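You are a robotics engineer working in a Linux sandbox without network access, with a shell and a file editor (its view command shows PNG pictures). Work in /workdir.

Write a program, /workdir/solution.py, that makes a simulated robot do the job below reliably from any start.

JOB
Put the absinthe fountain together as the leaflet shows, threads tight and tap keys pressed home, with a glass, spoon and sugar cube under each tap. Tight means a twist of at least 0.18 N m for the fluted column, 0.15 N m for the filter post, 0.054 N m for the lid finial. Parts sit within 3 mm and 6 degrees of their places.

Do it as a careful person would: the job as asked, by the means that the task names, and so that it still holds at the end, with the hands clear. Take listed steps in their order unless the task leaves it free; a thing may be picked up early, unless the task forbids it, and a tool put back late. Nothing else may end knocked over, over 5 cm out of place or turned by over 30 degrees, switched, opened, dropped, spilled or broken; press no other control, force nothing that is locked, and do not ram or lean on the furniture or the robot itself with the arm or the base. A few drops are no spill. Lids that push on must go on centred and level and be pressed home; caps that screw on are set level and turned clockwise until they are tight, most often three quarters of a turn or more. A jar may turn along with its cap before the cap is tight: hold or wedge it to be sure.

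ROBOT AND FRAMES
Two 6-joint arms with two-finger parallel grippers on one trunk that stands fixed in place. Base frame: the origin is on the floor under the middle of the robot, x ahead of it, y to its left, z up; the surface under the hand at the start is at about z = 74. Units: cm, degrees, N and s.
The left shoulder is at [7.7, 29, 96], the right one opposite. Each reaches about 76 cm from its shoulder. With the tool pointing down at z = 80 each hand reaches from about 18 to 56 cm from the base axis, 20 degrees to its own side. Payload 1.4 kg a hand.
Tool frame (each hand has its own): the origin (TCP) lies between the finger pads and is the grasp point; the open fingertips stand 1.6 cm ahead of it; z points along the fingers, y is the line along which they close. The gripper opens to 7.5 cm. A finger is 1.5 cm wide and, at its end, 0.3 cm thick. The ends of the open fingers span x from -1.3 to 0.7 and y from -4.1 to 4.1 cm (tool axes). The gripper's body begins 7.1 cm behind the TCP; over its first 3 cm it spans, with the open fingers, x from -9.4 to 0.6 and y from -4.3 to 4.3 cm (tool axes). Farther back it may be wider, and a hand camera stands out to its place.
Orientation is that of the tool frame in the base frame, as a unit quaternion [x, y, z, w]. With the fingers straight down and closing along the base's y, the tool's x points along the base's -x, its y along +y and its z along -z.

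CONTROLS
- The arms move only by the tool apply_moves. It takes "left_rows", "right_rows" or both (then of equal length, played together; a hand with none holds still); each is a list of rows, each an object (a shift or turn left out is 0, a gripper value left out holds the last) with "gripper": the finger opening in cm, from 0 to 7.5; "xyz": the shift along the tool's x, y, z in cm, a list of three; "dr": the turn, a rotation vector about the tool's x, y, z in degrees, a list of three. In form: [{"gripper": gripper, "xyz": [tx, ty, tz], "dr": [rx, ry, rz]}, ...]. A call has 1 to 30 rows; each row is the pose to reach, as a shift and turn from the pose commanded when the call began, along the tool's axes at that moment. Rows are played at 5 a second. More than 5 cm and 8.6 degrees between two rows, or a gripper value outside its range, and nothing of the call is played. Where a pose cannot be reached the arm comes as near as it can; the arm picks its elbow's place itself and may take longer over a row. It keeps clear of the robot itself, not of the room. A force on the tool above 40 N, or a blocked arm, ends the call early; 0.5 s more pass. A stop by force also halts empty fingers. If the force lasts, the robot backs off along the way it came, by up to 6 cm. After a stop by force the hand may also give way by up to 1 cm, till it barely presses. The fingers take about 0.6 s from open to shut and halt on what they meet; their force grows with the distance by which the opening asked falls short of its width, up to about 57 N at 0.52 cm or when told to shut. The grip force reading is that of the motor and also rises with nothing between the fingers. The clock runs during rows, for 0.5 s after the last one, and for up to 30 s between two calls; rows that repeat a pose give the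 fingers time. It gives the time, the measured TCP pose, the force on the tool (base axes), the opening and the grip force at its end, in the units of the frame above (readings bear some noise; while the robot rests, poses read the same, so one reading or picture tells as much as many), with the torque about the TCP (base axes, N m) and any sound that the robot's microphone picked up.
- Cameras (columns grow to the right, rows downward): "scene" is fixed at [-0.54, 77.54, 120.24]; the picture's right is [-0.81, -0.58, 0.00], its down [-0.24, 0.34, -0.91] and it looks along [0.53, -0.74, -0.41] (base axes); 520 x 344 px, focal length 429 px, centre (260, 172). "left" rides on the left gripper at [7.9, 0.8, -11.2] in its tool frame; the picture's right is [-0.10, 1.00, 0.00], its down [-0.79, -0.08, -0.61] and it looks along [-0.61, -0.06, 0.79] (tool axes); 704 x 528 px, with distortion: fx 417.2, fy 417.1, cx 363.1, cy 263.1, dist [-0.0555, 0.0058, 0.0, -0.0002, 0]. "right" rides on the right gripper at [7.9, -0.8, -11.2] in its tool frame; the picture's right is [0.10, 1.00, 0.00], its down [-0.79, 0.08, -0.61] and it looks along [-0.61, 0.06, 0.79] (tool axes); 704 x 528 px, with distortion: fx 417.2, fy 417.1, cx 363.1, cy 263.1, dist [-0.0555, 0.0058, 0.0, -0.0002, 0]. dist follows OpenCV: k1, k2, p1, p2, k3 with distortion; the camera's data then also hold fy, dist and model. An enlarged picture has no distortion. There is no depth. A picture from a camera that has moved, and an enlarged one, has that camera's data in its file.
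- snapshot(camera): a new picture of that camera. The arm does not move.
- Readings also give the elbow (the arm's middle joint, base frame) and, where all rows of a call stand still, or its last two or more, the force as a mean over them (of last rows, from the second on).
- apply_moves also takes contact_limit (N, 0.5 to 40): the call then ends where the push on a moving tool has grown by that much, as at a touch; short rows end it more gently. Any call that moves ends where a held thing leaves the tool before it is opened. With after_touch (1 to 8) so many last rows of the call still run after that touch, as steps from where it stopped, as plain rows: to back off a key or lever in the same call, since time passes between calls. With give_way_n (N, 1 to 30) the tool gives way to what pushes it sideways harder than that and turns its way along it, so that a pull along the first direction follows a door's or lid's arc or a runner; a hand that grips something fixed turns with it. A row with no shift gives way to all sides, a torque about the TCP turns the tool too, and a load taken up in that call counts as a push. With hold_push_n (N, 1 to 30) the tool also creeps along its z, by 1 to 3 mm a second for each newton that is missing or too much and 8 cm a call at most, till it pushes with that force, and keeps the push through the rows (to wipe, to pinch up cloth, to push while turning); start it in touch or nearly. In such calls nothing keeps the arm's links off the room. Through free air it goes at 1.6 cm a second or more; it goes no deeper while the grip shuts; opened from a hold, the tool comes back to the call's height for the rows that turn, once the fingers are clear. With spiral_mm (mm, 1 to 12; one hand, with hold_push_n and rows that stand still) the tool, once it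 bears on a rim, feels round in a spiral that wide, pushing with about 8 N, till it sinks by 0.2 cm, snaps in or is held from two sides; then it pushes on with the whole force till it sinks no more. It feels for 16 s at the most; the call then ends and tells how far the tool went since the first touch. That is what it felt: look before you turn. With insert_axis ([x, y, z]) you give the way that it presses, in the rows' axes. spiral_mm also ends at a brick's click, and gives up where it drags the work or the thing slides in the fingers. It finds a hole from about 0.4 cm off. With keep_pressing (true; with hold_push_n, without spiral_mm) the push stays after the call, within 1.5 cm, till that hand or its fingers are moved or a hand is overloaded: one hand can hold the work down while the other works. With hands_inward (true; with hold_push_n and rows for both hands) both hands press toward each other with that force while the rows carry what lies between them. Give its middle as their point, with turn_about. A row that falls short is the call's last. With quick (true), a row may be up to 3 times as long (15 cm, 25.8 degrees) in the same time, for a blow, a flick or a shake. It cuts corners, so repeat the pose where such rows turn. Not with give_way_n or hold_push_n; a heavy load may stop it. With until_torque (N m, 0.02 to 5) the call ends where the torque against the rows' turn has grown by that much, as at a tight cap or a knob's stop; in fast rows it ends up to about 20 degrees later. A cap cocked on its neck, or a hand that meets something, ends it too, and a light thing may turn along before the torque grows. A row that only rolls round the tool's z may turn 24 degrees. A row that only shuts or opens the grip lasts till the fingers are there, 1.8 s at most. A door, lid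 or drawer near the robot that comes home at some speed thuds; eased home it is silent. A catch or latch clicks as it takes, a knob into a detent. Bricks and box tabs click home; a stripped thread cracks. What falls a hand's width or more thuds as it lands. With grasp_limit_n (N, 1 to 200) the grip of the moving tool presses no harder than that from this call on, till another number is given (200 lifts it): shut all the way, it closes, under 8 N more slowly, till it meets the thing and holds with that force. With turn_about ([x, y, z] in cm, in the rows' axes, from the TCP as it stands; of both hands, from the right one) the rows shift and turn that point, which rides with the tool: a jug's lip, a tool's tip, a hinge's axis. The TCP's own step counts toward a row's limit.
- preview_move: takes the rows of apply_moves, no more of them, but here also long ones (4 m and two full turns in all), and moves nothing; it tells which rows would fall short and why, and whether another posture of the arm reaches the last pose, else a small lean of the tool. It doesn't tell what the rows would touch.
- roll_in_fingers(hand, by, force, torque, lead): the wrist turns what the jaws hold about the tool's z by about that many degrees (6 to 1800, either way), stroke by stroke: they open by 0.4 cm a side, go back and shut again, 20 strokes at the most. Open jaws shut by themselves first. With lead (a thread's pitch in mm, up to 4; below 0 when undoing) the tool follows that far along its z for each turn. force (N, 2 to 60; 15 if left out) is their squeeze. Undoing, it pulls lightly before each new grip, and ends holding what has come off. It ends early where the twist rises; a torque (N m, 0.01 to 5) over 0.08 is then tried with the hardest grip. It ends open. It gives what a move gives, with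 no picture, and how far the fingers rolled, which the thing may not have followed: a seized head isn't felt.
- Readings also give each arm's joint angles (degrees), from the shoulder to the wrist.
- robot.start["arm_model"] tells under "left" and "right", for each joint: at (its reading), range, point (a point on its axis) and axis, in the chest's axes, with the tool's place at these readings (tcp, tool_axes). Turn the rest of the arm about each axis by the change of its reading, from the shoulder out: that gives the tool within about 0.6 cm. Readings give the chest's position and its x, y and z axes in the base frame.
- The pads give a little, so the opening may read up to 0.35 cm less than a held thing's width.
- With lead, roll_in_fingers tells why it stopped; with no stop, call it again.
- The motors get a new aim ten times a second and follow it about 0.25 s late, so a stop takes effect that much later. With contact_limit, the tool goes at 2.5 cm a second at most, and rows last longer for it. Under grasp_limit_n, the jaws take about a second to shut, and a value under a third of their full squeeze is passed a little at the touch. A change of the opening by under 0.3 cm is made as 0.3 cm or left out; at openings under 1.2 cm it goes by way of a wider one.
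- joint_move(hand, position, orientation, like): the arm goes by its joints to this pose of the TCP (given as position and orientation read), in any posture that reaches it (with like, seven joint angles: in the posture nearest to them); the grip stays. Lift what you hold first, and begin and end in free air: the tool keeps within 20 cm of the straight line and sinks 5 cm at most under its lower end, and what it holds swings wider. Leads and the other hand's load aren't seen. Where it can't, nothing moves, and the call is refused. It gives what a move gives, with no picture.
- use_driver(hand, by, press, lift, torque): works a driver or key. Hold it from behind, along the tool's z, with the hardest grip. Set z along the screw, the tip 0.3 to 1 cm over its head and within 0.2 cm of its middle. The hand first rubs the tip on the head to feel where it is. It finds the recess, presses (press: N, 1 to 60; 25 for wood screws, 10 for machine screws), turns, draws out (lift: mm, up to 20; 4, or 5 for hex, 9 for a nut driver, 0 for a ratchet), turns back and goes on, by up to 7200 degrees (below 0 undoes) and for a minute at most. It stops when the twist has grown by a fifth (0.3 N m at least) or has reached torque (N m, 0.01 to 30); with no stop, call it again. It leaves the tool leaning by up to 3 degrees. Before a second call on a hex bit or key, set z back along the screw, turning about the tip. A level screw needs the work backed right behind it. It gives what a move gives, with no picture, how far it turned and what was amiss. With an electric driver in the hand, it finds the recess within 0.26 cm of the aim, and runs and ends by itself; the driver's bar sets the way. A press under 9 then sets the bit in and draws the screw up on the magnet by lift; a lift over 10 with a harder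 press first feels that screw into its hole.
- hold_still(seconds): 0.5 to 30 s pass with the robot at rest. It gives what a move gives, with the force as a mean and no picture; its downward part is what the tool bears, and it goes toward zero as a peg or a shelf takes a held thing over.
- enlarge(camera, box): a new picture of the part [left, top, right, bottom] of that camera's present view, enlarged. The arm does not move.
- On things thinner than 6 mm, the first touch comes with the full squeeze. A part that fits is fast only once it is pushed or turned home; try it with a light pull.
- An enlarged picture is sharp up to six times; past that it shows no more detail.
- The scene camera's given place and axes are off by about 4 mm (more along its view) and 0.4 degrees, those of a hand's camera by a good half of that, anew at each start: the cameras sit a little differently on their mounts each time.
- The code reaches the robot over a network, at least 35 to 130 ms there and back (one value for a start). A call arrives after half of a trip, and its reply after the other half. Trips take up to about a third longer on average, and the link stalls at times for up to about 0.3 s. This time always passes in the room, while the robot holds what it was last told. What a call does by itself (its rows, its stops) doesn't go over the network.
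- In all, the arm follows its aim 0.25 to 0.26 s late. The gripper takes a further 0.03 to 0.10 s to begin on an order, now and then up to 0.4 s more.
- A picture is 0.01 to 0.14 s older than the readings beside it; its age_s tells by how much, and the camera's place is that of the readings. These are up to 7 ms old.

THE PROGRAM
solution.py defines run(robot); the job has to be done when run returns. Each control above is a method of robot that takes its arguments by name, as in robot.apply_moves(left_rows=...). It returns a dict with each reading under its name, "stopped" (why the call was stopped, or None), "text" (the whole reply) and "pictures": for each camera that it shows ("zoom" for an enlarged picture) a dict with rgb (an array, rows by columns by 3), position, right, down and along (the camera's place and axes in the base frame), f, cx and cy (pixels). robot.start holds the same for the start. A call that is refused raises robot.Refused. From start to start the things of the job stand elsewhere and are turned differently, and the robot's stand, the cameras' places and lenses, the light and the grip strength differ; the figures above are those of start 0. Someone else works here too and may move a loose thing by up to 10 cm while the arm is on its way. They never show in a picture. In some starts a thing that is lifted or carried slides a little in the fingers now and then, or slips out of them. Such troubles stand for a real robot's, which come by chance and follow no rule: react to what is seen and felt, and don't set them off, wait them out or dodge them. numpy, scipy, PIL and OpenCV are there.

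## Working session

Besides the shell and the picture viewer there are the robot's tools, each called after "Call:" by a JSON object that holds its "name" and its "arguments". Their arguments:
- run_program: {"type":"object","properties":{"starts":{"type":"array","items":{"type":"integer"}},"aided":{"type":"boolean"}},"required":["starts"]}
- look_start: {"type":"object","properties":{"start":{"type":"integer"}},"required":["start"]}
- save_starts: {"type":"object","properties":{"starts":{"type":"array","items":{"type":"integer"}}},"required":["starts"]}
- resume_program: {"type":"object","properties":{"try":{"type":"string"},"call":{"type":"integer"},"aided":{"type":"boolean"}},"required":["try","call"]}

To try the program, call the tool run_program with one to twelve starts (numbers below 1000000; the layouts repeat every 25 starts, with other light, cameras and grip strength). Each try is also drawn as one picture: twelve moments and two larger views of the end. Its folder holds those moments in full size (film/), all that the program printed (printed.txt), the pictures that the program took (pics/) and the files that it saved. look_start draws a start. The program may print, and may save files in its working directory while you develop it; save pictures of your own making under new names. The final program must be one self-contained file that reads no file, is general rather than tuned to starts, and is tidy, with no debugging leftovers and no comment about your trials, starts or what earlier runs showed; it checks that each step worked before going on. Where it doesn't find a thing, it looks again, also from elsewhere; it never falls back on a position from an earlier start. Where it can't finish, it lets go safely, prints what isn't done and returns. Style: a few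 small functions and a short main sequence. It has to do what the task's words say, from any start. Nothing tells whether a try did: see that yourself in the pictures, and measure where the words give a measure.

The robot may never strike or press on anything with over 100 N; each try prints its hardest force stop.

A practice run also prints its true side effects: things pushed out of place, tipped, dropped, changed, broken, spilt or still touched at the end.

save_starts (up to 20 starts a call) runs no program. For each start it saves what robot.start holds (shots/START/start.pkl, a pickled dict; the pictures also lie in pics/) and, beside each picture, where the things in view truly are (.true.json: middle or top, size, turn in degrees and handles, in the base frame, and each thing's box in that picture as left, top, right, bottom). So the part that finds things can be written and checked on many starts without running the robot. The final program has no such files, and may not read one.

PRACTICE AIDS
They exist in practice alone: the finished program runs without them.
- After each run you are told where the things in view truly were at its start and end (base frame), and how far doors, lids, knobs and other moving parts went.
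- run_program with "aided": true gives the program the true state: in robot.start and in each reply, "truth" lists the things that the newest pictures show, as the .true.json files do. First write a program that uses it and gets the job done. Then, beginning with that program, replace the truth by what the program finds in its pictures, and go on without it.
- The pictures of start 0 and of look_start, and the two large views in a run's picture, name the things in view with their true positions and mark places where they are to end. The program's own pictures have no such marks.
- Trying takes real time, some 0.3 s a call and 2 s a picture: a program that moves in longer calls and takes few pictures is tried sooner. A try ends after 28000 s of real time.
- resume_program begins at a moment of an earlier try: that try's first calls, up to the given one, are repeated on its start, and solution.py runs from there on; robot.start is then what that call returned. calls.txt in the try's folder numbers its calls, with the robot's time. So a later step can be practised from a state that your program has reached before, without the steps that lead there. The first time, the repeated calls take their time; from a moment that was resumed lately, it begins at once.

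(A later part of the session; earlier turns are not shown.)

```bash
cd /workdir; cat solution.py; cat tools/dev.py; cat tools/build.py; cat tools/lib.py
```

```text
exec(open('/workdir/tools/dev.py').read())
def put(w,th):
    for n in range(4):
        m=next_move(w,th); print(show(m),end='; ')
        carry(w,m)
        if m.place is th.place: break
    w.loose.remove(th); mark(w,th.kind)
def screw(w,th,total,squeeze,push=1):
    arm,hold,arc=plan_strokes(w,th); log('strokes',arm.name,np.degrees(np.arcsin(-hold.pose[2,2])),arc[[0,-1]])
    tools=[th.pose@spin(t)@hold.pose for t in arc[[len(arc)//2,0,-1,len(arc)//4,-len(arc)//4]]]
    watch(w,arm,th.position,tools+[hold.away(T) for T in tools])
    reach_for(w,arm,th,hold,spin(arc[0])@hold.pose); tot=0
    while tot<total:
        tz=stroke(arm,th,hold,arc,squeeze,push); tot+=arc[0]-arc[-1]
        h=max(0,th.local[2,3]-th.place.seat[2,3]-THREADS[th.kind][0]*(arc[0]-arc[-1])/360)
        th.put(th.parent,rise(h)@th.place.seat,[.3,.3,0,.03,.03,.06]); inspect(w,[arm.other.camera],th)
        log('stroke',tot,'Tz %.2f'%tz,'h %.3f'%(th.local[2,3]-th.place.seat[2,3]))
    arm.glide(hold.away(arm.tool.pose),.7); mark(w,th.kind+'tight')
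@guard
def run(w):
    for th in w.loose:
        if shut_off(w,th): print('early',th.kind)
    put(w,w.loose[0]); col=w.loose[0]; put(w,col); screw(w,col,1800,45)
    for i in range(4): put(w,w.loose[0])
exec(open('/workdir/tools/lib.py').read())
import traceback, io
DEV=dict(calls=0,pics=0,log=None,t0=time.time(),rt=0,truth=None,save=True,last=None)
def log(*a):
    if DEV['log'] is None: DEV['log']=open('log.txt','w')
    print('[%d]'%DEV['calls'],*a,file=DEV['log'],flush=True)
class Rec:
    def __init__(s,robot): s.r=robot; s.start=robot.start; s.Refused=robot.Refused
    def __getattr__(s,n):
        def f(**k):
            t=time.time()
            try: r=getattr(s.r,n)(**k)
            finally: DEV['calls']+=1; DEV['rt']+=time.time()-t
            if 'truth' in r: DEV['truth']=r['truth']['things'] if isinstance(r['truth'],dict) else r['truth']
            if n in('snapshot','enlarge'): DEV['pics']+=1
            else:
                DEV['last']=r
                for line in r['text'].splitlines():
                    if any(w in line.lower() for w in('sound','heard','click','thud','crack','stopp')): log('TEXT',line)
            return r
        return f
class Pick(pickle.Pickler):
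    def persistent_id(s,o):
        if isinstance(o,Shape): return ([k for k,v in SHAPES.items() if v is o]+['none'])[0]
        if isinstance(o,Rec): return 'robot'
class Unp(pickle.Unpickler):
    def persistent_load(s,k): return s.robot if k=='robot' else SHAPES.get(k)
    def find_class(s,m,n): return globals()[n] if n in ('World','Arm','Body','Joints','Filter','Picture','Place','Hold','Hull') else super().find_class(m,n)
def checkpoint(w,name):
    import types
    m=sys.modules.setdefault(World.__module__,types.ModuleType(World.__module__))
    for c in(World,Arm,Body,Joints,Filter,Picture,Place,Hold,Hull): setattr(m,c.__name__,c)
    key=tuple(round(float(v),2) for a in('left','right') for v in DEV['last'][a+'_position'])
    with open('ck_%s_%d.pkl'%(name,DEV['calls']),'wb') as f: pickle.dump((key,DEV['calls'],DEV['last']['time_s']),f); Pick(f).dump(w)
    log('CHECKPOINT',name); print('ck',name,DEV['calls'],end='; ')
def resume(robot):
    key=np.array([v for a in('left','right') for v in robot.start.get(a+'_position',[0]*3)])
    for p in sorted(glob.glob('/workdir/runs/*/ck_*.pkl'),reverse=True):
        with open(p,'rb') as f:
            k,n,t=pickle.load(f)
            if abs(key-k).max()<.05:
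                u=Unp(f); u.robot=robot; w=u.load(); DEV['calls']=n; DEV['last']=robot.start; print('resumed',p[14:]); return w
    raise SystemExit('no checkpoint')
def mark(w,name):
    r=w.robot.hold_still(seconds=.5)
    for a in w.arms: a.sense(r)
    checkpoint(w,name)
_measure=World.measure
def measure(w,picture,thing,*a,**k):
    before=inv(picture.camera.pose)@thing.pose
    fit=_measure(w,picture,thing,*a,**k)
    if not hasattr(picture,'free') and DEV['save']:
        if not hasattr(picture,'im'): picture.im=bgr(picture); picture.n=DEV['calls']; picture.fits=[]
        bl=w.blockers(picture.camera,thing)
        px=visible_edges(picture,thing.shape,fit.pose,bl)[0]
        for u in px: cv2.circle(picture.im,tuple((u*16).astype(int)),22,(0,255,0) if fit.used else (0,0,255),-1,cv2.LINE_AA,4)
        os.makedirs('ov',exist_ok=True); cv2.imwrite('ov/%04d.jpg'%picture.n,picture.im)
        d=apply(fit.pose,thing.shape.middle)-apply(before,thing.shape.middle)
        log('  see',picture.camera.kind,thing.kind,'%.2f n=%d'%(fit.score,fit.count),'shift',d,'turn %.1f'%norm(fit.twist[:3]))
        picture.fits.append((thing.kind,fit.pose,fit.score,[(t.kind,inv(picture.camera.pose)@t.pose) for t in w.things if t is not thing],[T for s,T in bl[-11:]]))
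        with open('ov/%04d.pkl'%picture.n,'wb') as f: pickle.dump(dict(f=picture.f,centre=picture.centre,warp=picture.warp,cam=picture.camera.kind,pose=picture.camera.pose,fits=picture.fits,jpg=cv2.imencode('.jpg',picture.rgb,[1,95])[1]),f)
    return fit
World.measure=measure
def traced(name,show=lambda *a,**k:''):
    owner,attr=(globals()[name.split('.')[0]],name.split('.')[1]) if '.' in name else (None,name)
    f=getattr(owner,attr) if owner else globals()[attr]
    def g(*a,**k):
        try: r=f(*a,**k)
        except Failed as e: log(attr,'FAILED',e); raise
        log(attr,show(r,*a,**k)); return r
    setattr(owner,attr,g) if owner else globals().__setitem__(attr,g)
def miss(arm,goal): return 'miss %s %.1fdeg'%(arm.tool.pose[:3,3]-goal[:3,3],norm(turn_of(inv(goal)@arm.tool.pose)))
traced('Arm.slide',lambda r,arm,goal,*a,**k:'%s %s %s F%s'%(arm.name,miss(arm,goal),a,np.array(r[arm.name+'_ft_force'])))
traced('Arm.travel',lambda r,arm,goal,*a,**k:'%s to %s %s'%(arm.name,goal[:3,3],miss(arm,goal)))
traced('Arm.grip',lambda r,arm,*a,**k:'%s %s -> %.2f %.1fN'%(arm.name,a,arm.opening,DEV['last'][arm.name+'_grasp_force']))
for _f in sorted(glob.glob('/workdir/tools/trace*.py')): exec(open(_f).read())
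def begin(robot):
    robot=Rec(robot)
    if robot.start.get('time_s',1)>0: return resume(robot)
    w=World(robot); pics=w.survey(); take_stock(w,pics)
    r=robot.hold_still(seconds=.5)
    for a in w.arms: a.sense(r)
    assign_places(w)
    checkpoint(w,'stock'); return w
def guard(f):
    def run(robot):
        try: f(begin(robot))
        except Failed as e: print('FAILED',e); log(traceback.format_exc())
        print('calls',DEV['calls'],'pics',DEV['pics'],'real %.0f robot %.0f'%(time.time()-DEV['t0'],DEV['rt']))
    return run
def get(w,kind): return [t for t in w.things if t.kind==kind][0]
import glob,sys
def source(dev=True):
    return ''.join(open(f).read() for f in sorted(glob.glob('/workdir/src/[a-y]_*.py')))
if __name__=='__main__':
    s=source()
    for f in sys.argv[1:]: s+='\n\n'+open(f).read()
    open('/workdir/solution.py','w').write(s); compile(s,'solution.py','exec'); print(len(s.splitlines()),'lines')
import sys,pickle,json,time,glob,os
sys.path.insert(0,'/workdir/tools')
for _f in sorted(glob.glob('/workdir/src/[a-y]_*.py')): exec(compile(open(_f).read(),_f,'exec'))
from rect import hcat,vcat
np.set_printoptions(precision=2,suppress=True,linewidth=200)
def overlay(im,picture,shape,T,blockers=(),col=(0,0,255),sc=1):
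    px,_,_=visible_edges(picture,shape,T,blockers)
    for u in px: cv2.circle(im,tuple((((u+.5)*sc-.5)*16).astype(int)),8,col,-1,cv2.LINE_AA,4)
    return px
def bgr(p,sc=1,g=1.3): return cv2.resize(np.clip(p.rgb[:,:,::-1]*g,0,255).astype(np.uint8),None,fx=sc,fy=sc,interpolation=cv2.INTER_CUBIC if sc>=1 else cv2.INTER_AREA)
def campose(c):
    T=np.eye(4); T[:3,:3]=Rotation.from_matrix(np.c_[c['right'],c['down'],c['along']]).as_matrix(); T[:3,3]=c['position']; return T
KIND={'marble plinth':'plinth','bell foot':'foot','green knop':'knop','tap crosspiece':'crosspiece','rubber gasket':'gasket','fountain bowl':'bowl','domed lid':'lid','pewter saucer':'saucer','absinthe glass':'glass','slotted spoon':'spoon','sugar cube':'sugar','fluted column':'column'}
def truth(s):
    out={}
    for c in['scene','left','right']:
        for t in json.load(open(f'/workdir/shots/{s}/pics/000_{c}.true.json'))['things']:
            if t['name'] in KIND:
                T=pose(t['centre'][:2]+[t['foot_top_z'][0]],(0,0,t['yaw']))
                if 'spoon' in t['name']: T=T@pose((-2.78,0,0))
                out[str(t['centre'])]=(KIND[t['name']],T)
    return list(out.values())
def scatter(x,y,xl,yl,w=260,h=260,grid=.5,title=''):
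    im=np.full((h,w,3),255,np.uint8); X=lambda v:int((v-xl[0])/(xl[1]-xl[0])*w); Y=lambda v:int(h-(v-yl[0])/(yl[1]-yl[0])*h)
    for g in np.arange(-40,41)*grid:
        c=(0,0,0) if g==0 else (215,215,215); cv2.line(im,(X(g),0),(X(g),h),c); cv2.line(im,(0,Y(g)),(w,Y(g)),c)
    for a,b in zip(x,y): cv2.circle(im,(X(a),Y(b)),2,(200,0,0),-1)
    cv2.putText(im,title,(3,12),0,.4,(0,0,200)); cv2.rectangle(im,(0,0),(w-1,h-1),(0,0,0)); return im
```

```bash
cd /workdir; cat src/a_head.py src/b_shapes.py
```

```text
"""Puts the absinthe fountain together.

Every part has a small solid model. The models' edges are fitted to the camera pictures, and one
Kalman filter holds the places of the parts together with the errors of the arms and cameras.
Lengths are in cm, angles in degrees, forces in N; poses are 4 x 4 matrices.
"""
import collections
import itertools

import cv2
import numpy as np
from scipy.spatial import ConvexHull, cKDTree
from scipy.spatial.transform import Rotation

cv2.setNumThreads(1)
RNG = np.random.default_rng(0)
TABLE = 74.0
UP = np.array([0.0, 0.0, 1.0])


class Failed(Exception):
    """A step did not work out."""


# ---------------------------------------------------------------- poses

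def norm(v):
    return float(np.linalg.norm(v))


def unit(v):
    return v / np.maximum(np.linalg.norm(v, axis=-1, keepdims=True), 1e-9)


def pose(p=(0, 0, 0), turn=(0, 0, 0)):
    """The pose at p, turned by a rotation vector."""
    T = np.eye(4)
    T[:3, :3] = cv2.Rodrigues(np.radians(np.asarray(turn, float)))[0]
    T[:3, 3] = p
    return T


def spin(angle):
    return pose(turn=(0, 0, angle))


def rise(height):
    return pose((0, 0, height))


def inv(T):
    out = np.eye(4)
    out[:3, :3] = T[:3, :3].T
    out[:3, 3] = -T[:3, :3].T @ T[:3, 3]
    return out


def apply(T, points):
    return np.asarray(points, float) @ T[:3, :3].T + T[:3, 3]


def moved(T, p):
    """T with its origin at p."""
    out = T.copy()
    out[:3, 3] = p
    return out


def turn_of(T):
    return Rotation.from_matrix(T[:3, :3]).as_rotvec(degrees=True)


def twist(x):
    """The pose for a small turn x[:3] and shift x[3:]."""
    return pose(x[3:], x[:3])


def untwist(T):
    return np.r_[turn_of(T), T[:3, 3]]


def adjoint(T):
    """Carries a twist from T's own axes to its parent's."""
    R, (x, y, z) = T[:3, :3], T[:3, 3]
    A = np.zeros((6, 6))
    A[:3, :3] = A[3:, 3:] = R
    A[3:, :3] = np.radians([[0, -z, y], [z, 0, -x], [-y, x, 0]]) @ R
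    return A


def heading(v):
    return np.degrees(np.arctan2(v[1], v[0]))


def wrap(angle, period=360):
    return (angle + period / 2) % period - period / 2


def lean(T):
    """How far T's z is from upright."""
    return np.degrees(np.arccos(np.clip(T[2, 2], -1, 1)))


def aimed(p, yaw, pitch, roll=0):
    """The tool at p, heading along yaw and pointing pitch below the horizon."""
    return pose(p, (0, 0, yaw)) @ pose(turn=(0, 90 + pitch, 0)) @ spin(roll)


# ---------------------------------------------------------------- solid models

def along(a, b, step):
    """Points spread over the line from a to b."""
    n = max(1, int(round(norm(np.subtract(b, a)) / step)))
    return np.asarray(a, float) + np.outer((np.arange(n) + 0.5) / n, np.subtract(b, a))


def circle(r, z=0.0, x=0.0, y=0.0, n=40):
    a = np.linspace(0, 2 * np.pi, n + 1)
    return np.c_[x + r * np.cos(a), y + r * np.sin(a), np.full(n + 1, z)]


class Lathe:
    """A turned solid. Its outline (r, z) runs from the bottom outward, up and back in."""

    def __init__(self, outline, at=None, step=0.2):
        self.at, self.step = np.eye(4) if at is None else at, step
        self.outline = rz = np.array(outline, float)
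        run = np.diff(rz, axis=0)
        self.normals = unit(np.c_[run[:, 1], -run[:, 0]])
        faces = np.r_[self.normals[:1], self.normals, self.normals[-1:]]
        rings = []
        for (r, z), a, b in zip(rz, faces, faces[1:]):
            if r > 0.1:
                out = circle(1, n=int(np.clip(6.3 * r / step, 14, 80)))[:-1]
                rings.append(np.c_[out * r + z * UP, np.cross(UP, out), out * a[0] + a[1] * UP,
                                   out * b[0] + b[1] * UP, np.full(len(out), a @ b < 0.8)])
        self.creases = np.concatenate(rings)
        sides = [(along(a, b, step), n, unit(b - a)) for a, b, n in zip(rz, rz[1:], self.normals) if abs(n[0]) > 0.3]
        self.sides = np.concatenate([np.c_[p, np.tile(np.r_[n, t], (len(p), 1))] for p, n, t in sides])

    def limbs(self, eye):
        """Where the round sides turn away from the eye: points, directions, normals."""
        r, z, nr, nz, tr, tz = self.sides.T
        c = (nr * r - nz * (eye[2] - z)) / (nr * (norm(eye[:2]) + 1e-6))
        out = []
        for sign in (1, -1):
            a = np.arctan2(eye[1], eye[0]) + sign * np.arccos(np.clip(c, -1, 1))
            x, y = np.cos(a), np.sin(a)
            out.append(np.c_[r * x, r * y, z, tr * x, tr * y, tz, nr * x, nr * y, nz][abs(c) < 1])
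        return np.concatenate(out)

    def hides(self, points, eye):
        d = eye - points
        (r0, z0), (r1, z1) = self.outline[:-1].T, self.outline[1:].T
        px, py, pz, dx, dy, dz = np.c_[points, d].T[:, :, None]
        dz1 = np.where(abs(z1 - z0) < 1e-4, 1e-4, z1 - z0)
        u0, du = (pz - z0) / dz1, dz / dz1
        ra, rb = r0 + (r1 - r0) * u0, (r1 - r0) * du
        a, b, c = dx * dx + dy * dy - rb * rb, px * dx + py * dy - ra * rb, px * px + py * py - ra * ra
        root = b * b - a * c
        t = (-b + np.sqrt(abs(root)) * np.array([1, -1])[:, None, None]) / (a + 1e-12)
        return ((root > 0) & (t > 0) & (t < 1) & (abs(u0 + t * du - 0.5) <= 0.5)).any((0, 2))

    def surface(self, step):
        rz = np.concatenate([along(a, b, step) for a, b in zip(self.outline, self.outline[1:])] + [self.outline])
        return np.concatenate([circle(r, z, n=int(6.3 * r / step) + 4) for r, z in rz])


class Hull:
    """A convex solid round some corners. Without `sharp`, only its outline shows."""

    def __init__(self, corners, step=0.2, sharp=True):
        self.at, self.hull = np.eye(4), ConvexHull(np.array(corners, float))
        self.planes = np.unique(self.hull.equations.round(6), axis=0)
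        creases = []
        for i, face in enumerate(self.hull.simplices):
            for k, j in enumerate(self.hull.neighbors[i]):
                n, m = self.hull.equations[[i, j], :3]
                if j > i and n @ m < 0.9999:
                    a, b = self.hull.points[np.delete(face, k)]
                    p = along(a, b, step)
                    creases.append(np.c_[p, np.tile(np.r_[unit(b - a), n, m, sharp and n @ m < 0.6], (len(p), 1))])
        self.creases = np.concatenate(creases)

    def limbs(self, eye):
        return np.zeros((0, 9))

    def gap(self, points):
        """About how far the points lie outside."""
        return (points @ self.planes[:, :3].T + self.planes[:, 3]).max(-1)

    def hides(self, points, eye):
        here, there = (x @ self.planes[:, :3].T + self.planes[:, 3] for x in (points, eye))
        t = here / (here - there + 1e-12)
        enter, leave = np.where(here > there, t, 0).max(1), np.where(here < there, t, 1).min(1)
        return (np.maximum(enter, 0) < np.minimum(leave, 1))

    def surface(self, step):
        out = []
        for a, b, c in self.hull.points[self.hull.simplices]:
            n = int(max(norm(a - b), norm(a - c), norm(b - c)) / step) + 1
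            u, v = np.mgrid[:n + 1, :n + 1].reshape(2, -1) / n
            out.append((a + np.outer(u, b - a) + np.outer(v, c - a))[u + v < 1.001])
        return np.concatenate(out)


class Mark:
    """A line drawn on a face that looks along normal."""

    def __init__(self, line, normal=UP, step=0.2):
        self.at, line = np.eye(4), np.array(line, float)
        runs = [(along(a, b, step), unit(b - a)) for a, b in zip(line, line[1:])]
        self.creases = np.concatenate([np.c_[p, np.tile(np.r_[t, normal, normal, 1], (len(p), 1))] for p, t in runs])

    def limbs(self, eye):
        return np.zeros((0, 9))

    def hides(self, points, eye):
        return np.zeros(len(points), bool)

    def surface(self, step):
        return self.creases[:, :3]


def box(x, y, z, step=0.2, sharp=True):
    return Hull(list(itertools.product(x, y, z)), step, sharp)


def thinned(points, step):
    return points[np.unique((points / step).round(), axis=0, return_index=True)[1]]


class Shape:
    """Several solids that make up one thing. Pieces in `bulk` take up room but show no edges."""

    def __init__(self, *pieces, bulk=(), clear=False, step=0.5):
        self.pieces, self.solids, self.clear = pieces, pieces + tuple(bulk), clear
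        self.round = len(self.solids) == 1 and isinstance(self.solids[0], Lathe)
        self.cloud = thinned(np.concatenate([apply(s.at, s.surface(step)) for s in self.solids]), step * 0.8)
        self.middle = (self.cloud.min(0) + self.cloud.max(0)) / 2
        self.radius = np.linalg.norm(self.cloud - self.middle, axis=1).max()

    def hides(self, points, eye):
        """Which points it hides from the eye (both in its own axes)."""
        hidden = np.zeros(len(points), bool)
        rays = unit(points - eye)
        near = np.linalg.norm(np.cross(self.middle - eye, rays), axis=1) < self.radius + 0.3
        if near.any() and not self.clear:
            for s in self.solids:
                hidden[near] |= s.hides(apply(inv(s.at), points[near]), apply(inv(s.at), eye))
        return hidden

    def edges(self, eye):
        """The edge points that the eye sees, and the edges' directions there."""
        out = []
        for s in self.pieces:
            local, c = apply(inv(s.at), eye), s.creases
            a, b = (((local - c[:, :3]) * c[:, k:k + 3]).sum(1) > 0 for k in (6, 9))
            keep = (a != b) | ((c[:, 12] > 0) & (a | self.clear))
            e = np.r_[np.c_[c[:, :6], unit(c[:, 6:9] + c[:, 9:12])][keep], s.limbs(local)]
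            out.append(np.c_[apply(s.at, e[:, :3]), e[:, 3:6] @ s.at[:3, :3].T, e[:, 6:] @ s.at[:3, :3].T])
        e = np.concatenate(out)
        e = e[~self.hides(e[:, :3] + 0.04 * e[:, 6:], eye)]
        return e[:, :3], e[:, 3:6]


def spoon_shape():
    half = [(-4.6, 0), (-3.15, 1.12), (-0.4, 1.65), (0.4, 1.65), (3.15, 1.12), (4.2, 0.45), (9.5, 0.67), (10.15, 0.2)]
    rim = [(x, y, 0.2) for x, y in half] + [(x, -y, 0.2) for x, y in half[::-1]]
    slots = [Mark([(s * x + d, -w, 0.2), (s * x + d, w, 0.2)], step=0.4)
             for x, w in ((0.5, 1.0), (1.5, 0.9), (2.4, 0.6)) for s in (1, -1) for d in (0.1, -0.1)]
    blade = Hull([(x, s * y, z) for x, y in half[:6] for s in (1, -1) for z in (0, 0.15)])
    return Shape(Mark(rim), *slots, bulk=[blade, box((4.2, 10), (-0.45, 0.45), (0, 0.15))])


def crosspiece_shape():
    tap = [(0, 0.1), (0.25, 0.1), (0.3, 1.0), (0.87, 1.3), (0.87, 3), (0.43, 3), (0.43, 1.6), (0, 1.6)]
    hub = [(0.46, 0), (1.7, 0), (1.7, 2.88), (1.58, 3), (0.46, 3), (0.46, 0)]
    arms = [Lathe([(0.35, 1.8), (0.35, 9.1)], pose((0, 0, 2.2), (0, 90 * s, 0)), 0.35) for s in (1, -1)]
    return Shape(Lathe(hub), Lathe(tap, pose((10, 0, 0))), Lathe(tap, pose((-10, 0, 0))), *arms)


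SHAPES = {
    "plinth": Shape(box((-15, 15), (-5.5, 5.5), (0, 1.6), 0.5), Mark(circle(3, 1.6, 10), step=0.5),
                    Mark(circle(3, 1.6, -10), step=0.5), Lathe([(0.39, 1.6), (0.39, 4.9), (0.3, 5), (0, 5)]), step=0.8),
    "foot": Shape(Lathe([(0.46, 0), (2.9, 0), (2.9, 0.3), (2, 0.5), (1.3, 1.1), (1.3, 2.2), (0.46, 2.2), (0.46, 0)])),
    "column": Shape(Lathe([(0, 0), (1.4, 0), (1.4, 0.4), (1.15, 0.65), (1.15, 10), (1.4, 10), (1.4, 10.6), (0.38, 10.6),
                           (0.39, 17.45), (0.28, 17.6), (0, 17.6)], step=0.25)),
    "knop": Shape(Lathe([(0.46, 0), (1.2, 0), (1.5, 0.17), (1.6, 0.45), (1.6, 1.1), (1.5, 1.38), (1.15, 1.56), (0.46, 1.6),
                         (0.46, 0)])),
    "crosspiece": crosspiece_shape(),
    "gasket": Shape(Lathe([(0.46, 0), (1.8, 0), (1.8, 0.5), (0.46, 0.5), (0.46, 0)])),
    "stand": Shape(Lathe([(0, 0), (1.5, 0), (1.5, 0.5), (0.8, 0.5), (0.8, 1.4), (0.35, 1.4), (0.35, 2.2), (0, 2.2)])),
    "bowl": Shape(Lathe([(2.4, 0), (3.5, 0.45), (4.25, 1.3), (4.95, 4), (4.9, 4.8), (4.5, 8.2), (4.5, 9), (4.2, 9), (4.2, 8.9)],
                        step=0.35), clear=True),
    "post": Shape(Lathe([(0.42, 1), (0.42, 0), (1.2, 0), (1.2, 0.3), (0.85, 0.3), (0.85, 5.9), (1.3, 6), (1.3, 7.35),
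                         (1.15, 7.5), (0, 7.5)])),
    "lid": Shape(Lathe([(0, 0), (4.05, 0), (4.05, 0.6), (4.65, 0.6), (4.65, 0.75), (3.2, 1.55), (0.9, 2.2), (0.9, 3.4),
                        (0.3, 3.4), (0.3, 4.3), (0.2, 4.4), (0, 4.4)], step=0.25)),
    "finial": Shape(Lathe([(0.32, 1), (0.32, 0), (1.15, 0), (1.15, 1.2), (0.6, 1.4), (0.82, 1.7), (0.88, 2), (0.75, 2.35),
                           (0.45, 2.72), (0, 3)], step=0.12)),
    "key": Shape(Lathe([(0, 0), (0.25, 0), (0.39, 0.25), (0.39, 1.3), (0.7, 1.3), (0.7, 1.6), (0, 1.6)], step=0.12),
                 box((-1.1, 1.1), (-0.38, 0.38), (1.6, 3), 0.12), step=0.4),
    "saucer": Shape(Lathe([(0, 0), (2.9, 0), (2.9, 1.4), (2.65, 1.4), (2.65, 0.3), (0, 0.3)], step=0.3)),
    "glass": Shape(Lathe([(2.4, 0.1), (0.7, 0.5), (0.55, 1), (0.55, 2), (1.3, 2.7), (1.6, 3.5), (1.4, 4.6), (1.5, 5.1), (2.35, 6.3),
                          (2.65, 7.8), (3.05, 10.5), (2.9, 10.5), (2.9, 10.4)], step=0.3), clear=True),
    "spoon": spoon_shape(),
    "sugar": Shape(box((-0.8, 0.8), (-0.8, 0.8), (0, 1.5), 0.12)),
    "rack": Shape(box((-9.5, 9.5), (-2.5, 2.5), (0, 1.8), 0.4), Mark(circle(0.46, 1.8, 3.5, n=14)),
                  Mark(circle(0.46, 1.8, 7.5, n=14)),
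                  bulk=[Lathe([(0.35, 1.8), (0.35, 2.8), (0, 2.8)], pose((x, 0, 0))) for x in (-2.2, -7.3)], step=0.7),
    "rest": Shape(box((-4.75, 4.75), (-4.75, 4.75), (0, 0.6), 0.4),
                  *[box((x - 0.38, x + 0.38), (-4.75, 4.75), (0.6, 1.5), 0.4) for x in (-3.15, 3.15)], step=0.7),
    "leaflet": Shape(Hull([(x, y, z) for x, z in ((0, 0), (14.85, 25.7), (15.3, 25.5), (15.3, 0)) for y in (-21, 21)], 1), step=1.2),
}
```

```bash
cd /workdir; cat src/c_arm.py src/d_filter.py src/e_vision.py
```

```text
# ---------------------------------------------------------------- the arms' geometry
# side is 1 for the left arm and -1 for the right; poses here are relative to the shoulder.

LIMITS = np.array([[-146, 171], [-86, 116], [24, 173], [-86, 86], [18, 162], [-116, 116]], float)
HOME_ANGLES = np.array([0, 0, 90, 90, 90, 0], float)
JOINT_POINTS = np.array([[0, 0, 0], [2, 0, 0], [2, 0, 26.4], [26.5, 0, 32.4], [26.5, 0, 25], [26.5, 0, 20]])
HOME_TOOL = pose((22.1, 0, 8.37), (0, 180, 0))
LINK_WEIGHTS = [(1, (2, 0, 13), 12), (2, (14, 0, 31), 10), (3, (27, 0, 27), 4.5), (4, (26.5, 0, 22), 4), (5, (26, 0, 16), 7)]


def joint_axes(side):
    return np.array([[0, 0, -side], [0, 1, 0], [0, 1, 0], [0, 1, 0], [side, 0, 0], [0, 0, side]], float)


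def links(side, q):
    """How each link lies, as a motion from the home posture."""
    T, out = np.eye(4), []
    for point, axis, angle in zip(JOINT_POINTS, joint_axes(side), q - HOME_ANGLES):
        step = pose(turn=axis * angle)
        step[:3, 3] = point - step[:3, :3] @ point
        T = T @ step
        out.append(T)
    return np.array(out)


def forward(side, q):
    return links(side, q)[-1] @ HOME_TOOL


def joint_lines(side, frames):
    """A point on each joint's axis, and that axis."""
    return (np.einsum("nij,nj->ni", frames[:, :3, :3], JOINT_POINTS) + frames[:, :3, 3],
            np.einsum("nij,nj->ni", frames[:, :3, :3], joint_axes(side)))


def levers(side, q, point=(0, 0, 0)):
    """How a point in tool axes moves per radian of each joint; also each joint's torque per force there."""
    frames = links(side, q)
    points, axes = joint_lines(side, frames)
    return np.cross(axes, apply(frames[-1] @ HOME_TOOL, point) - points)


def gravity_torques(side, q):
    frames, torques = links(side, q), np.zeros(6)
    points, axes = joint_lines(side, frames)
    for link, centre, weight in LINK_WEIGHTS:
        torques[:link + 1] -= weight * np.cross(axes, apply(frames[link], centre) - points)[:link + 1, 2] / 100
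    return torques


def inverse(side, T):
    """The joint angles for tool poses; not numbers beyond the arm's length."""
    x, y, z, p = np.moveaxis(T[..., :3, :], (-1, -2), (0, 1))
    wrist = p - 4.4 * x - 16.63 * z
    h = np.arctan2(wrist[1], wrist[0])
    c, s = np.cos(h), np.sin(h)
    dip = (np.arctan2(c * z[0] + s * z[1], z[2]) + 1) % (2 * np.pi) - 1
    u, v = np.hypot(*wrist[:2]) - 2 - 7.4 * np.sin(dip), wrist[2] - 7.4 * np.cos(dip)
    upper, fore = 26.4, np.hypot(24.5, 6)
    bend = (u * u + v * v - upper ** 2 - fore ** 2) / (2 * upper * fore)
    bend = np.arccos(np.where(abs(bend) < 1, bend, np.nan))
    q2 = np.arctan2(u, v) - np.arctan2(fore * np.sin(bend), upper + fore * np.cos(bend))
    q3 = bend + np.arctan2(6, 24.5)
    x0 = np.array([c * np.cos(dip), s * np.cos(dip), -np.sin(dip)])
    q5 = np.pi / 2 + side * np.arcsin(np.clip(c * z[1] - s * z[0], -1, 1))
    return np.degrees(np.stack([-side * h, q2, q3, dip - q2 - q3, q5, side * np.arctan2((y * x0).sum(0), (x * x0).sum(0))], -1))


def finger_hulls(sign):
    """One finger in tool axes, with its pad at y = 0."""
    tip = [(0.75, 0, 1.6), (0.75, 0.15, 1.6), (-0.3, 0, 1.6), (-0.3, 0.15, 1.6)]
    waist = [(0.75, 0, -1.3), (0.75, 0.62, -1.3), (-2.9, 0, -1.3), (-2.7, 0.5, -1.3)]
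    knee = [(0.75, 0.05, -3.5), (0.75, 1.6, -3.5), (-4.9, 0.05, -3.5), (-4.7, 1.3, -3.5)]
    root = [(0.8, 0.2, -7), (0.8, 2.35, -7), (0.8, 2.35, -5.3), (-9.3, 0.2, -5.4), (-9.3, 2.35, -5.6), (-9.3, 2.35, -7),
            (-9.3, 0.2, -7)]
    return [Hull(np.array(a + b) * (1, sign, 1), 2) for a, b in ((tip, waist), (waist, knee), (knee, root))]


def rod(a, b, r):
    """A six-sided bar from a to b."""
    a, b = np.array(a, float), np.array(b, float)
    u = unit(np.cross(b - a, (0.1, 1, 0.2)))
    ring = circle(r * 1.08, n=6)[:-1, :2] @ [u, unit(np.cross(b - a, u))]
    return Hull(np.r_[a + ring, b + ring], 5)


def balls(hull, step, radius):
    """Points over a hull's surface, each with the room that it needs."""
    points = thinned(hull.surface(step / 2), step)
    return np.c_[np.r_[points, hull.hull.points], np.full(len(points) + len(hull.hull.points), radius)]


FINGERS = {s: Shape(bulk=finger_hulls(s), step=2) for s in (1, -1)}
PALM = Shape(bulk=[box((-9.4, 1), (-4.3, 4.3), (-10.5, -6.2), 5), rod((-4.4, 0, -10), (-4.4, 0, -20), 2.9)], step=2)
STALK = Shape(bulk=[rod((-1.5, 0, -12), (8, 0, -12), 0.7),
                    Hull([(8.7 + x, y, -11.9 + z) for x, z in ((1.7, 0), (0, 1.7), (-1.7, 0), (0, -1.7)) for y in (-2, 2)], 5)],
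              step=2)
LINKS = {1: Shape(bulk=[rod((2, 0, -8), (2, 0, 28), 4.5)], step=4), 2: Shape(bulk=[rod((0, 0, 29), (28, 0, 32.4), 4)], step=4),
         3: Shape(bulk=[rod((26.5, 0, 34), (26.5, 0, 25), 3.6), rod((29, 0, 25), (36.3, 0, 25), 3.2)], step=3)}
FINGER_BALLS = np.concatenate([balls(h, *x) for h, x in zip(FINGERS[1].solids, ((0.45, 0), (0.7, 0.1), (1.4, 0.4)))])
PALM_BALLS = np.concatenate([balls(h, 1.6, 0.5) for h in PALM.solids + STALK.solids])
LINK_BALLS = {k: np.concatenate([balls(h, 2.2, 0.8) for h in LINKS[k].solids]) for k in (2, 3)}


# ---------------------------------------------------------------- what the robot believes

class Filter:
    """The joint uncertainty of all estimates. Each member owns some numbers and corrects itself."""

    def __init__(self):
        self.members, self.cov = [], np.zeros((0, 0))

    def add(self, member, spread):
        n = len(self.cov)
        member.slots = np.arange(n, n + len(spread))
        self.members.append(member)
        self.cov = np.pad(self.cov, (0, len(spread)))
        self.reset(member.slots, spread)

    def reset(self, slots, spread):
        """Forgets what was known of some numbers; spread holds deviations or a covariance."""
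        self.cov[slots, :] = self.cov[:, slots] = 0
        self.cov[np.ix_(slots, slots)] = np.diag(np.square(spread)) if np.ndim(spread) == 1 else spread

    def loosen(self, slots, spread):
        self.cov[slots, slots] += np.square(spread)

    def relative(self, body, base):
        """body's pose in base's axes, and how its twist depends on the filter's numbers."""
        T, H = body.pose, np.zeros((6, len(self.cov)))
        for member, sign in ((body, 1), (base, -1)):
            while member is not None:
                H[:, member.slots] += sign * member.jacobian()
                member = member.parent
        return (T if base is None else inv(base.pose) @ T), adjoint(inv(T)) @ H

    def update(self, H, weight, pull):
        """Takes in a measurement of H's twist, given as an information matrix and vector."""
        PH = self.cov @ H.T
        gain = PH @ np.linalg.inv(np.eye(len(H)) + weight @ H @ PH)
        self.cov -= gain @ weight @ PH.T
        self.cov = (self.cov + self.cov.T) / 2
        step = gain @ pull
        for member in self.members:
            member.correct(step[member.slots])


class Body:
    """A part or a camera, at a pose relative to what carries it."""

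    def __init__(self, belief, kind, local, spread, parent=None):
        self.belief, self.kind, self.shape = belief, kind, SHAPES.get(kind)
        self.local, self.parent = local, parent
        belief.add(self, spread)

    @property
    def pose(self):
        return self.local if self.parent is None else self.parent.pose @ self.local

    @property
    def position(self):
        return self.pose[:3, 3]

    def jacobian(self):
        return adjoint(self.pose)

    def correct(self, step):
        self.local = self.local @ twist(step)

    def doubt(self, spread):
        """The covariance of its twist for turns round its middle and shifts, given in its parent's axes."""
        A = adjoint(pose(self.shape.middle) @ moved(inv(self.local), 0))
        if self.shape.round:
            A[2] = 0
        return A @ np.diag(np.square(spread)) @ A.T

    def put(self, parent, local, spread):
        """From now on it rides on parent, about there."""
        self.parent, self.local = parent, local
        self.belief.reset(self.slots, self.doubt(spread))

    def loosen(self, spread):
        self.belief.cov[np.ix_(self.slots, self.slots)] += self.doubt(spread)

    def hand_over(self, parent):
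        """From now on it rides on parent, where it is believed to be."""
        self.local, H = self.belief.relative(self, parent)
        self.parent, F = parent, np.eye(len(self.belief.cov))
        F[self.slots] = H
        self.belief.cov = F @ self.belief.cov @ F.T


class Joints:
    """An arm's true posture, and so its tool's pose: the readings plus fixed offsets, sag and play."""

    OFFSETS = np.array([0.6, 0.5, 0.5, 3.5, 3.5, 3.5])
    PLAY = np.array([0.06, 0.04, 0.04, 0.07, 0.1, 0.1])
    SAG = np.array([0, 0.045, 0.035, 0.28, 0.6, 0.5])
    BACKLASH = np.array([0.1, 0, 0, 0, 0, 0])

    def __init__(self, belief, side, shoulder):
        self.belief, self.side, self.parent = belief, side, shoulder
        self.offsets, self.play, self.lag, self.read = np.zeros(6), np.zeros(6), np.zeros(6), HOME_ANGLES
        belief.add(self, np.r_[self.OFFSETS, self.PLAY])

    def sense(self, read, torques=0):
        """Takes new readings. The play of a joint is forgotten as far as it has moved."""
        kept, slots = np.exp(-abs(read - self.read) / 4), self.slots[6:]
        self.belief.cov[slots, :] *= kept[:, None]
        self.belief.cov[:, slots] *= kept
        self.belief.loosen(slots, self.PLAY * np.sqrt(1 - kept ** 2))
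        self.lag = np.clip(self.lag + self.read - read, -self.BACKLASH, self.BACKLASH)
        self.read, self.play, self.torques = read, self.play * kept, torques
        self.sag = self.sag_at(read)
        self.correct(np.zeros(12))

    def sag_at(self, q):
        return self.SAG * (gravity_torques(self.side, q) + self.torques)

    def correct(self, step):
        self.offsets, self.play = self.offsets + step[:6], self.play + step[6:]
        self.angles = self.read + self.offsets + self.sag + self.play + self.lag
        self.frames = links(self.side, self.angles)

    def reading_for(self, q):
        """What the joints will read when they truly stand at q."""
        return q - self.offsets - self.sag_at(q) - self.play * np.exp(-abs(q - self.angles) / 4) - self.lag

    @property
    def pose(self):
        return self.parent.pose @ self.frames[-1] @ HOME_TOOL

    def jacobian(self):
        points, axes = joint_lines(self.side, self.frames)
        return adjoint(self.parent.pose) @ np.tile(np.r_[axes.T, np.radians(np.cross(points, axes)).T], 2)


# ---------------------------------------------------------------- fitting models to pictures

class Picture:
    """A picture with its lens; camera is the body that took it."""

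    def __init__(self, data, camera):
        self.rgb, self.camera, self.f = data["rgb"], camera, data["f"]
        self.centre, self.warp = np.array([data["cx"], data["cy"]]) - 0.5, data.get("dist", (0, 0))[:2]
        self.size, self.slopes = np.array(self.rgb.shape[1::-1]), None

    def project(self, points):
        """Pixels of points given in the camera's axes."""
        xy = points[..., :2] / np.maximum(points[..., 2:], 0.01)
        r2 = np.minimum((xy * xy).sum(-1, keepdims=True), 2)
        return xy * (1 + self.warp[0] * r2 + self.warp[1] * r2 * r2) * self.f + self.centre

    def rays(self, pixels):
        seen = xy = (np.asarray(pixels, float) - self.centre) / self.f
        for _ in range(5):
            r2 = (xy * xy).sum(-1, keepdims=True)
            xy = seen / (1 + self.warp[0] * r2 + self.warp[1] * r2 * r2)
        return np.concatenate([xy, np.ones_like(xy[..., :1])], -1)

    def inside(self, pixels, margin=3):
        return ((pixels > margin) & (pixels < self.size - 1 - margin)).all(-1)

    def find_slopes(self, image=None, blur=0.9):
        image = np.log(self.rgb + np.float32(25)) if image is None else image
        image = cv2.GaussianBlur(image, (0, 0), blur)
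        self.slopes = [cv2.Sobel(image, cv2.CV_32F, *d) for d in ((1, 0), (0, 1))]
        self.grain = 0.02 + 2 * np.median(np.hypot(*[s[::4, ::4] for s in self.slopes]))

    def edge_strength(self, pixels, normals, offsets):
        """For each pixel and offset along its normal: how clear an edge runs across, from 0 to 1."""
        if self.slopes is None:
            self.find_slopes()
        across, lengthwise = 0, 0
        nx, ny = normals.astype(np.float32).T[:, :, None, None]
        for shift in (-1.5, 0, 1.5):
            at = ((pixels + shift * normals[:, ::-1] * (1, -1))[:, None] + normals[:, None] * offsets[:, None])
            gx, gy = (np.atleast_3d(cv2.remap(s, at.astype(np.float32), None, cv2.INTER_LINEAR)) for s in self.slopes)
            across, lengthwise = across + gx * nx + gy * ny, lengthwise + gy * nx - gx * ny
        across, lengthwise = (np.sqrt((x * x).mean(-1)) / 3 for x in (across, lengthwise))
        return np.maximum(across - lengthwise, 0) / (across + self.grain), across


def visible_edges(picture, shape, T, blockers):
    """The shape's edges at T (camera axes): pixels, normals, and how a twist moves them across."""
    points, runs = shape.edges(inv(T)[:3, 3])
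    seen = apply(T, points)
    keep = picture.inside(picture.project(seen)) & (seen[:, 2] > 3)
    for other, there in blockers:
        back = inv(there)
        keep[keep] = ~other.hides(apply(back, seen[keep]), back[:3, 3])
    points, runs, seen = points[keep], runs[keep], seen[keep]
    pixels = picture.project(seen)
    slopes = np.stack([picture.project(seen + 0.01 * axis) - pixels for axis in T[:3, :3].T], -1) / 0.01
    normals = unit(np.einsum("nij,nj->ni", slopes, runs))[:, ::-1] * (1, -1)
    shifts = np.einsum("ni,nij->nj", normals, slopes)
    return pixels, normals, np.c_[np.radians(np.cross(points, shifts)), shifts]


def best_twist(table, offsets, J, start, cov):
    """Searches the likely twists for the one that lays most model edges on picture edges."""
    values, vectors = np.linalg.eigh(cov)
    root = vectors * np.sqrt(np.maximum(values, 1e-12))
    rows, pitch = np.arange(len(J)), offsets[1] - offsets[0]
    best = np.linalg.solve(root, start)[None]
    reach = np.sqrt(((J @ root) ** 2).sum(1).mean())
    for width, count in ((1.2, 700), (0.45, 300), (0.2, 200), (0.08, 150)):
        soft = cv2.GaussianBlur(table, (0, 1), max(0.6, 0.15 * width * reach / pitch))
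        tries = np.r_[best, best[RNG.integers(len(best), size=count)] + width * RNG.normal(size=(count, 6))]
        columns = np.clip(((tries @ root.T - start) @ J.T - offsets[0]) / pitch + 0.5, 0, len(offsets) - 1)
        gain = (soft[rows, columns.astype(int)].mean(1) - soft.mean()) * np.exp(-0.02 * (tries ** 2).sum(1))
        best = tries[np.argsort(-gain)[:4]]
    return root @ best[0]


class Fit:
    """Fits a shape that is expected at T (camera axes), with covariance cov of its twist."""

    def __init__(self, picture, shape, T, cov, blockers=(), rounds=3):
        self.pose, self.twist, self.score, self.count = T, np.zeros(6), 0.0, 0
        depth = max(apply(T, shape.middle)[2], 5)
        tight = max(0.6, 0.018 * picture.f / depth)
        prior = np.linalg.inv(cov + 1e-8 * np.eye(6))
        for step in range(rounds):
            pixels, normals, J = visible_edges(picture, shape, self.pose, blockers)
            self.count = len(J)
            if self.count < 12:
                self.count = 0
                return
            doubt = np.sqrt(((J @ cov) * J).sum(1).mean())
            reach = 5 * tight + min(110, 3.5 * doubt * (1, 0.15, 0)[min(step, 2)])
            offsets = np.linspace(-reach, reach, 2 * int(min(reach / 0.7, 45)) + 1)
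            table, raw = picture.edge_strength(pixels, normals, offsets)
            start = self.twist
            if step < 2 and doubt > tight * (1, 6)[step]:
                self.twist = best_twist(table, offsets, J, start, cov if step == 0 else cov * 0.03 + np.outer(start, start))
            self.settle(table, raw, offsets, J, start, prior, tight)
            self.pose = T @ twist(self.twist)
        floor = np.diag(np.square([0.25, 0.25, 0.25, 0, 0, 0]))
        sight = unit(inv(self.pose)[:3, 3] - shape.middle)
        floor[3:, 3:] = (0.012 + 0.15 * depth / picture.f) ** 2 * np.eye(3) + (0.008 * depth) ** 2 * np.outer(sight, sight)
        floor = adjoint(pose(shape.middle)) @ floor @ adjoint(pose(shape.middle)).T
        damping = np.linalg.inv(np.eye(6) + self.weight @ floor)
        self.weight, self.pull = damping @ self.weight, damping @ self.pull

    def settle(self, table, raw, offsets, J, start, prior, tight):
        """Draws the model's edges to the nearest clear ridges of the table."""
        left, mid, right = raw[:, :-2], raw[:, 1:-1], raw[:, 2:]
        pitch = offsets[1] - offsets[0]
        ridges = offsets[1:-1] + pitch * np.clip((left - right) / (2 * (left + right - 2 * mid) - 1e-9), -0.5, 0.5)
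        clear = table[:, 1:-1] ** 2 * ((mid > left) & (mid >= right))
        for width in max(tight, pitch * 0.6) * np.array([2.5, 1.8, 1.3, 1, 1, 1]):
            share = clear * np.exp(-0.5 * ((ridges - (J @ (self.twist - start))[:, None]) / width) ** 2)
            total = share.sum(1)
            goal = (share * ridges).sum(1) / (total + 1e-9) + J @ start
            trust = total / (total + 0.12)
            weighted = J.T * trust * min(1, 40 / len(J)) / tight ** 2
            self.weight, self.pull = weighted @ J, weighted @ goal
            self.twist = np.linalg.solve(self.weight + prior, self.pull)
        self.score = float(trust.mean())
```

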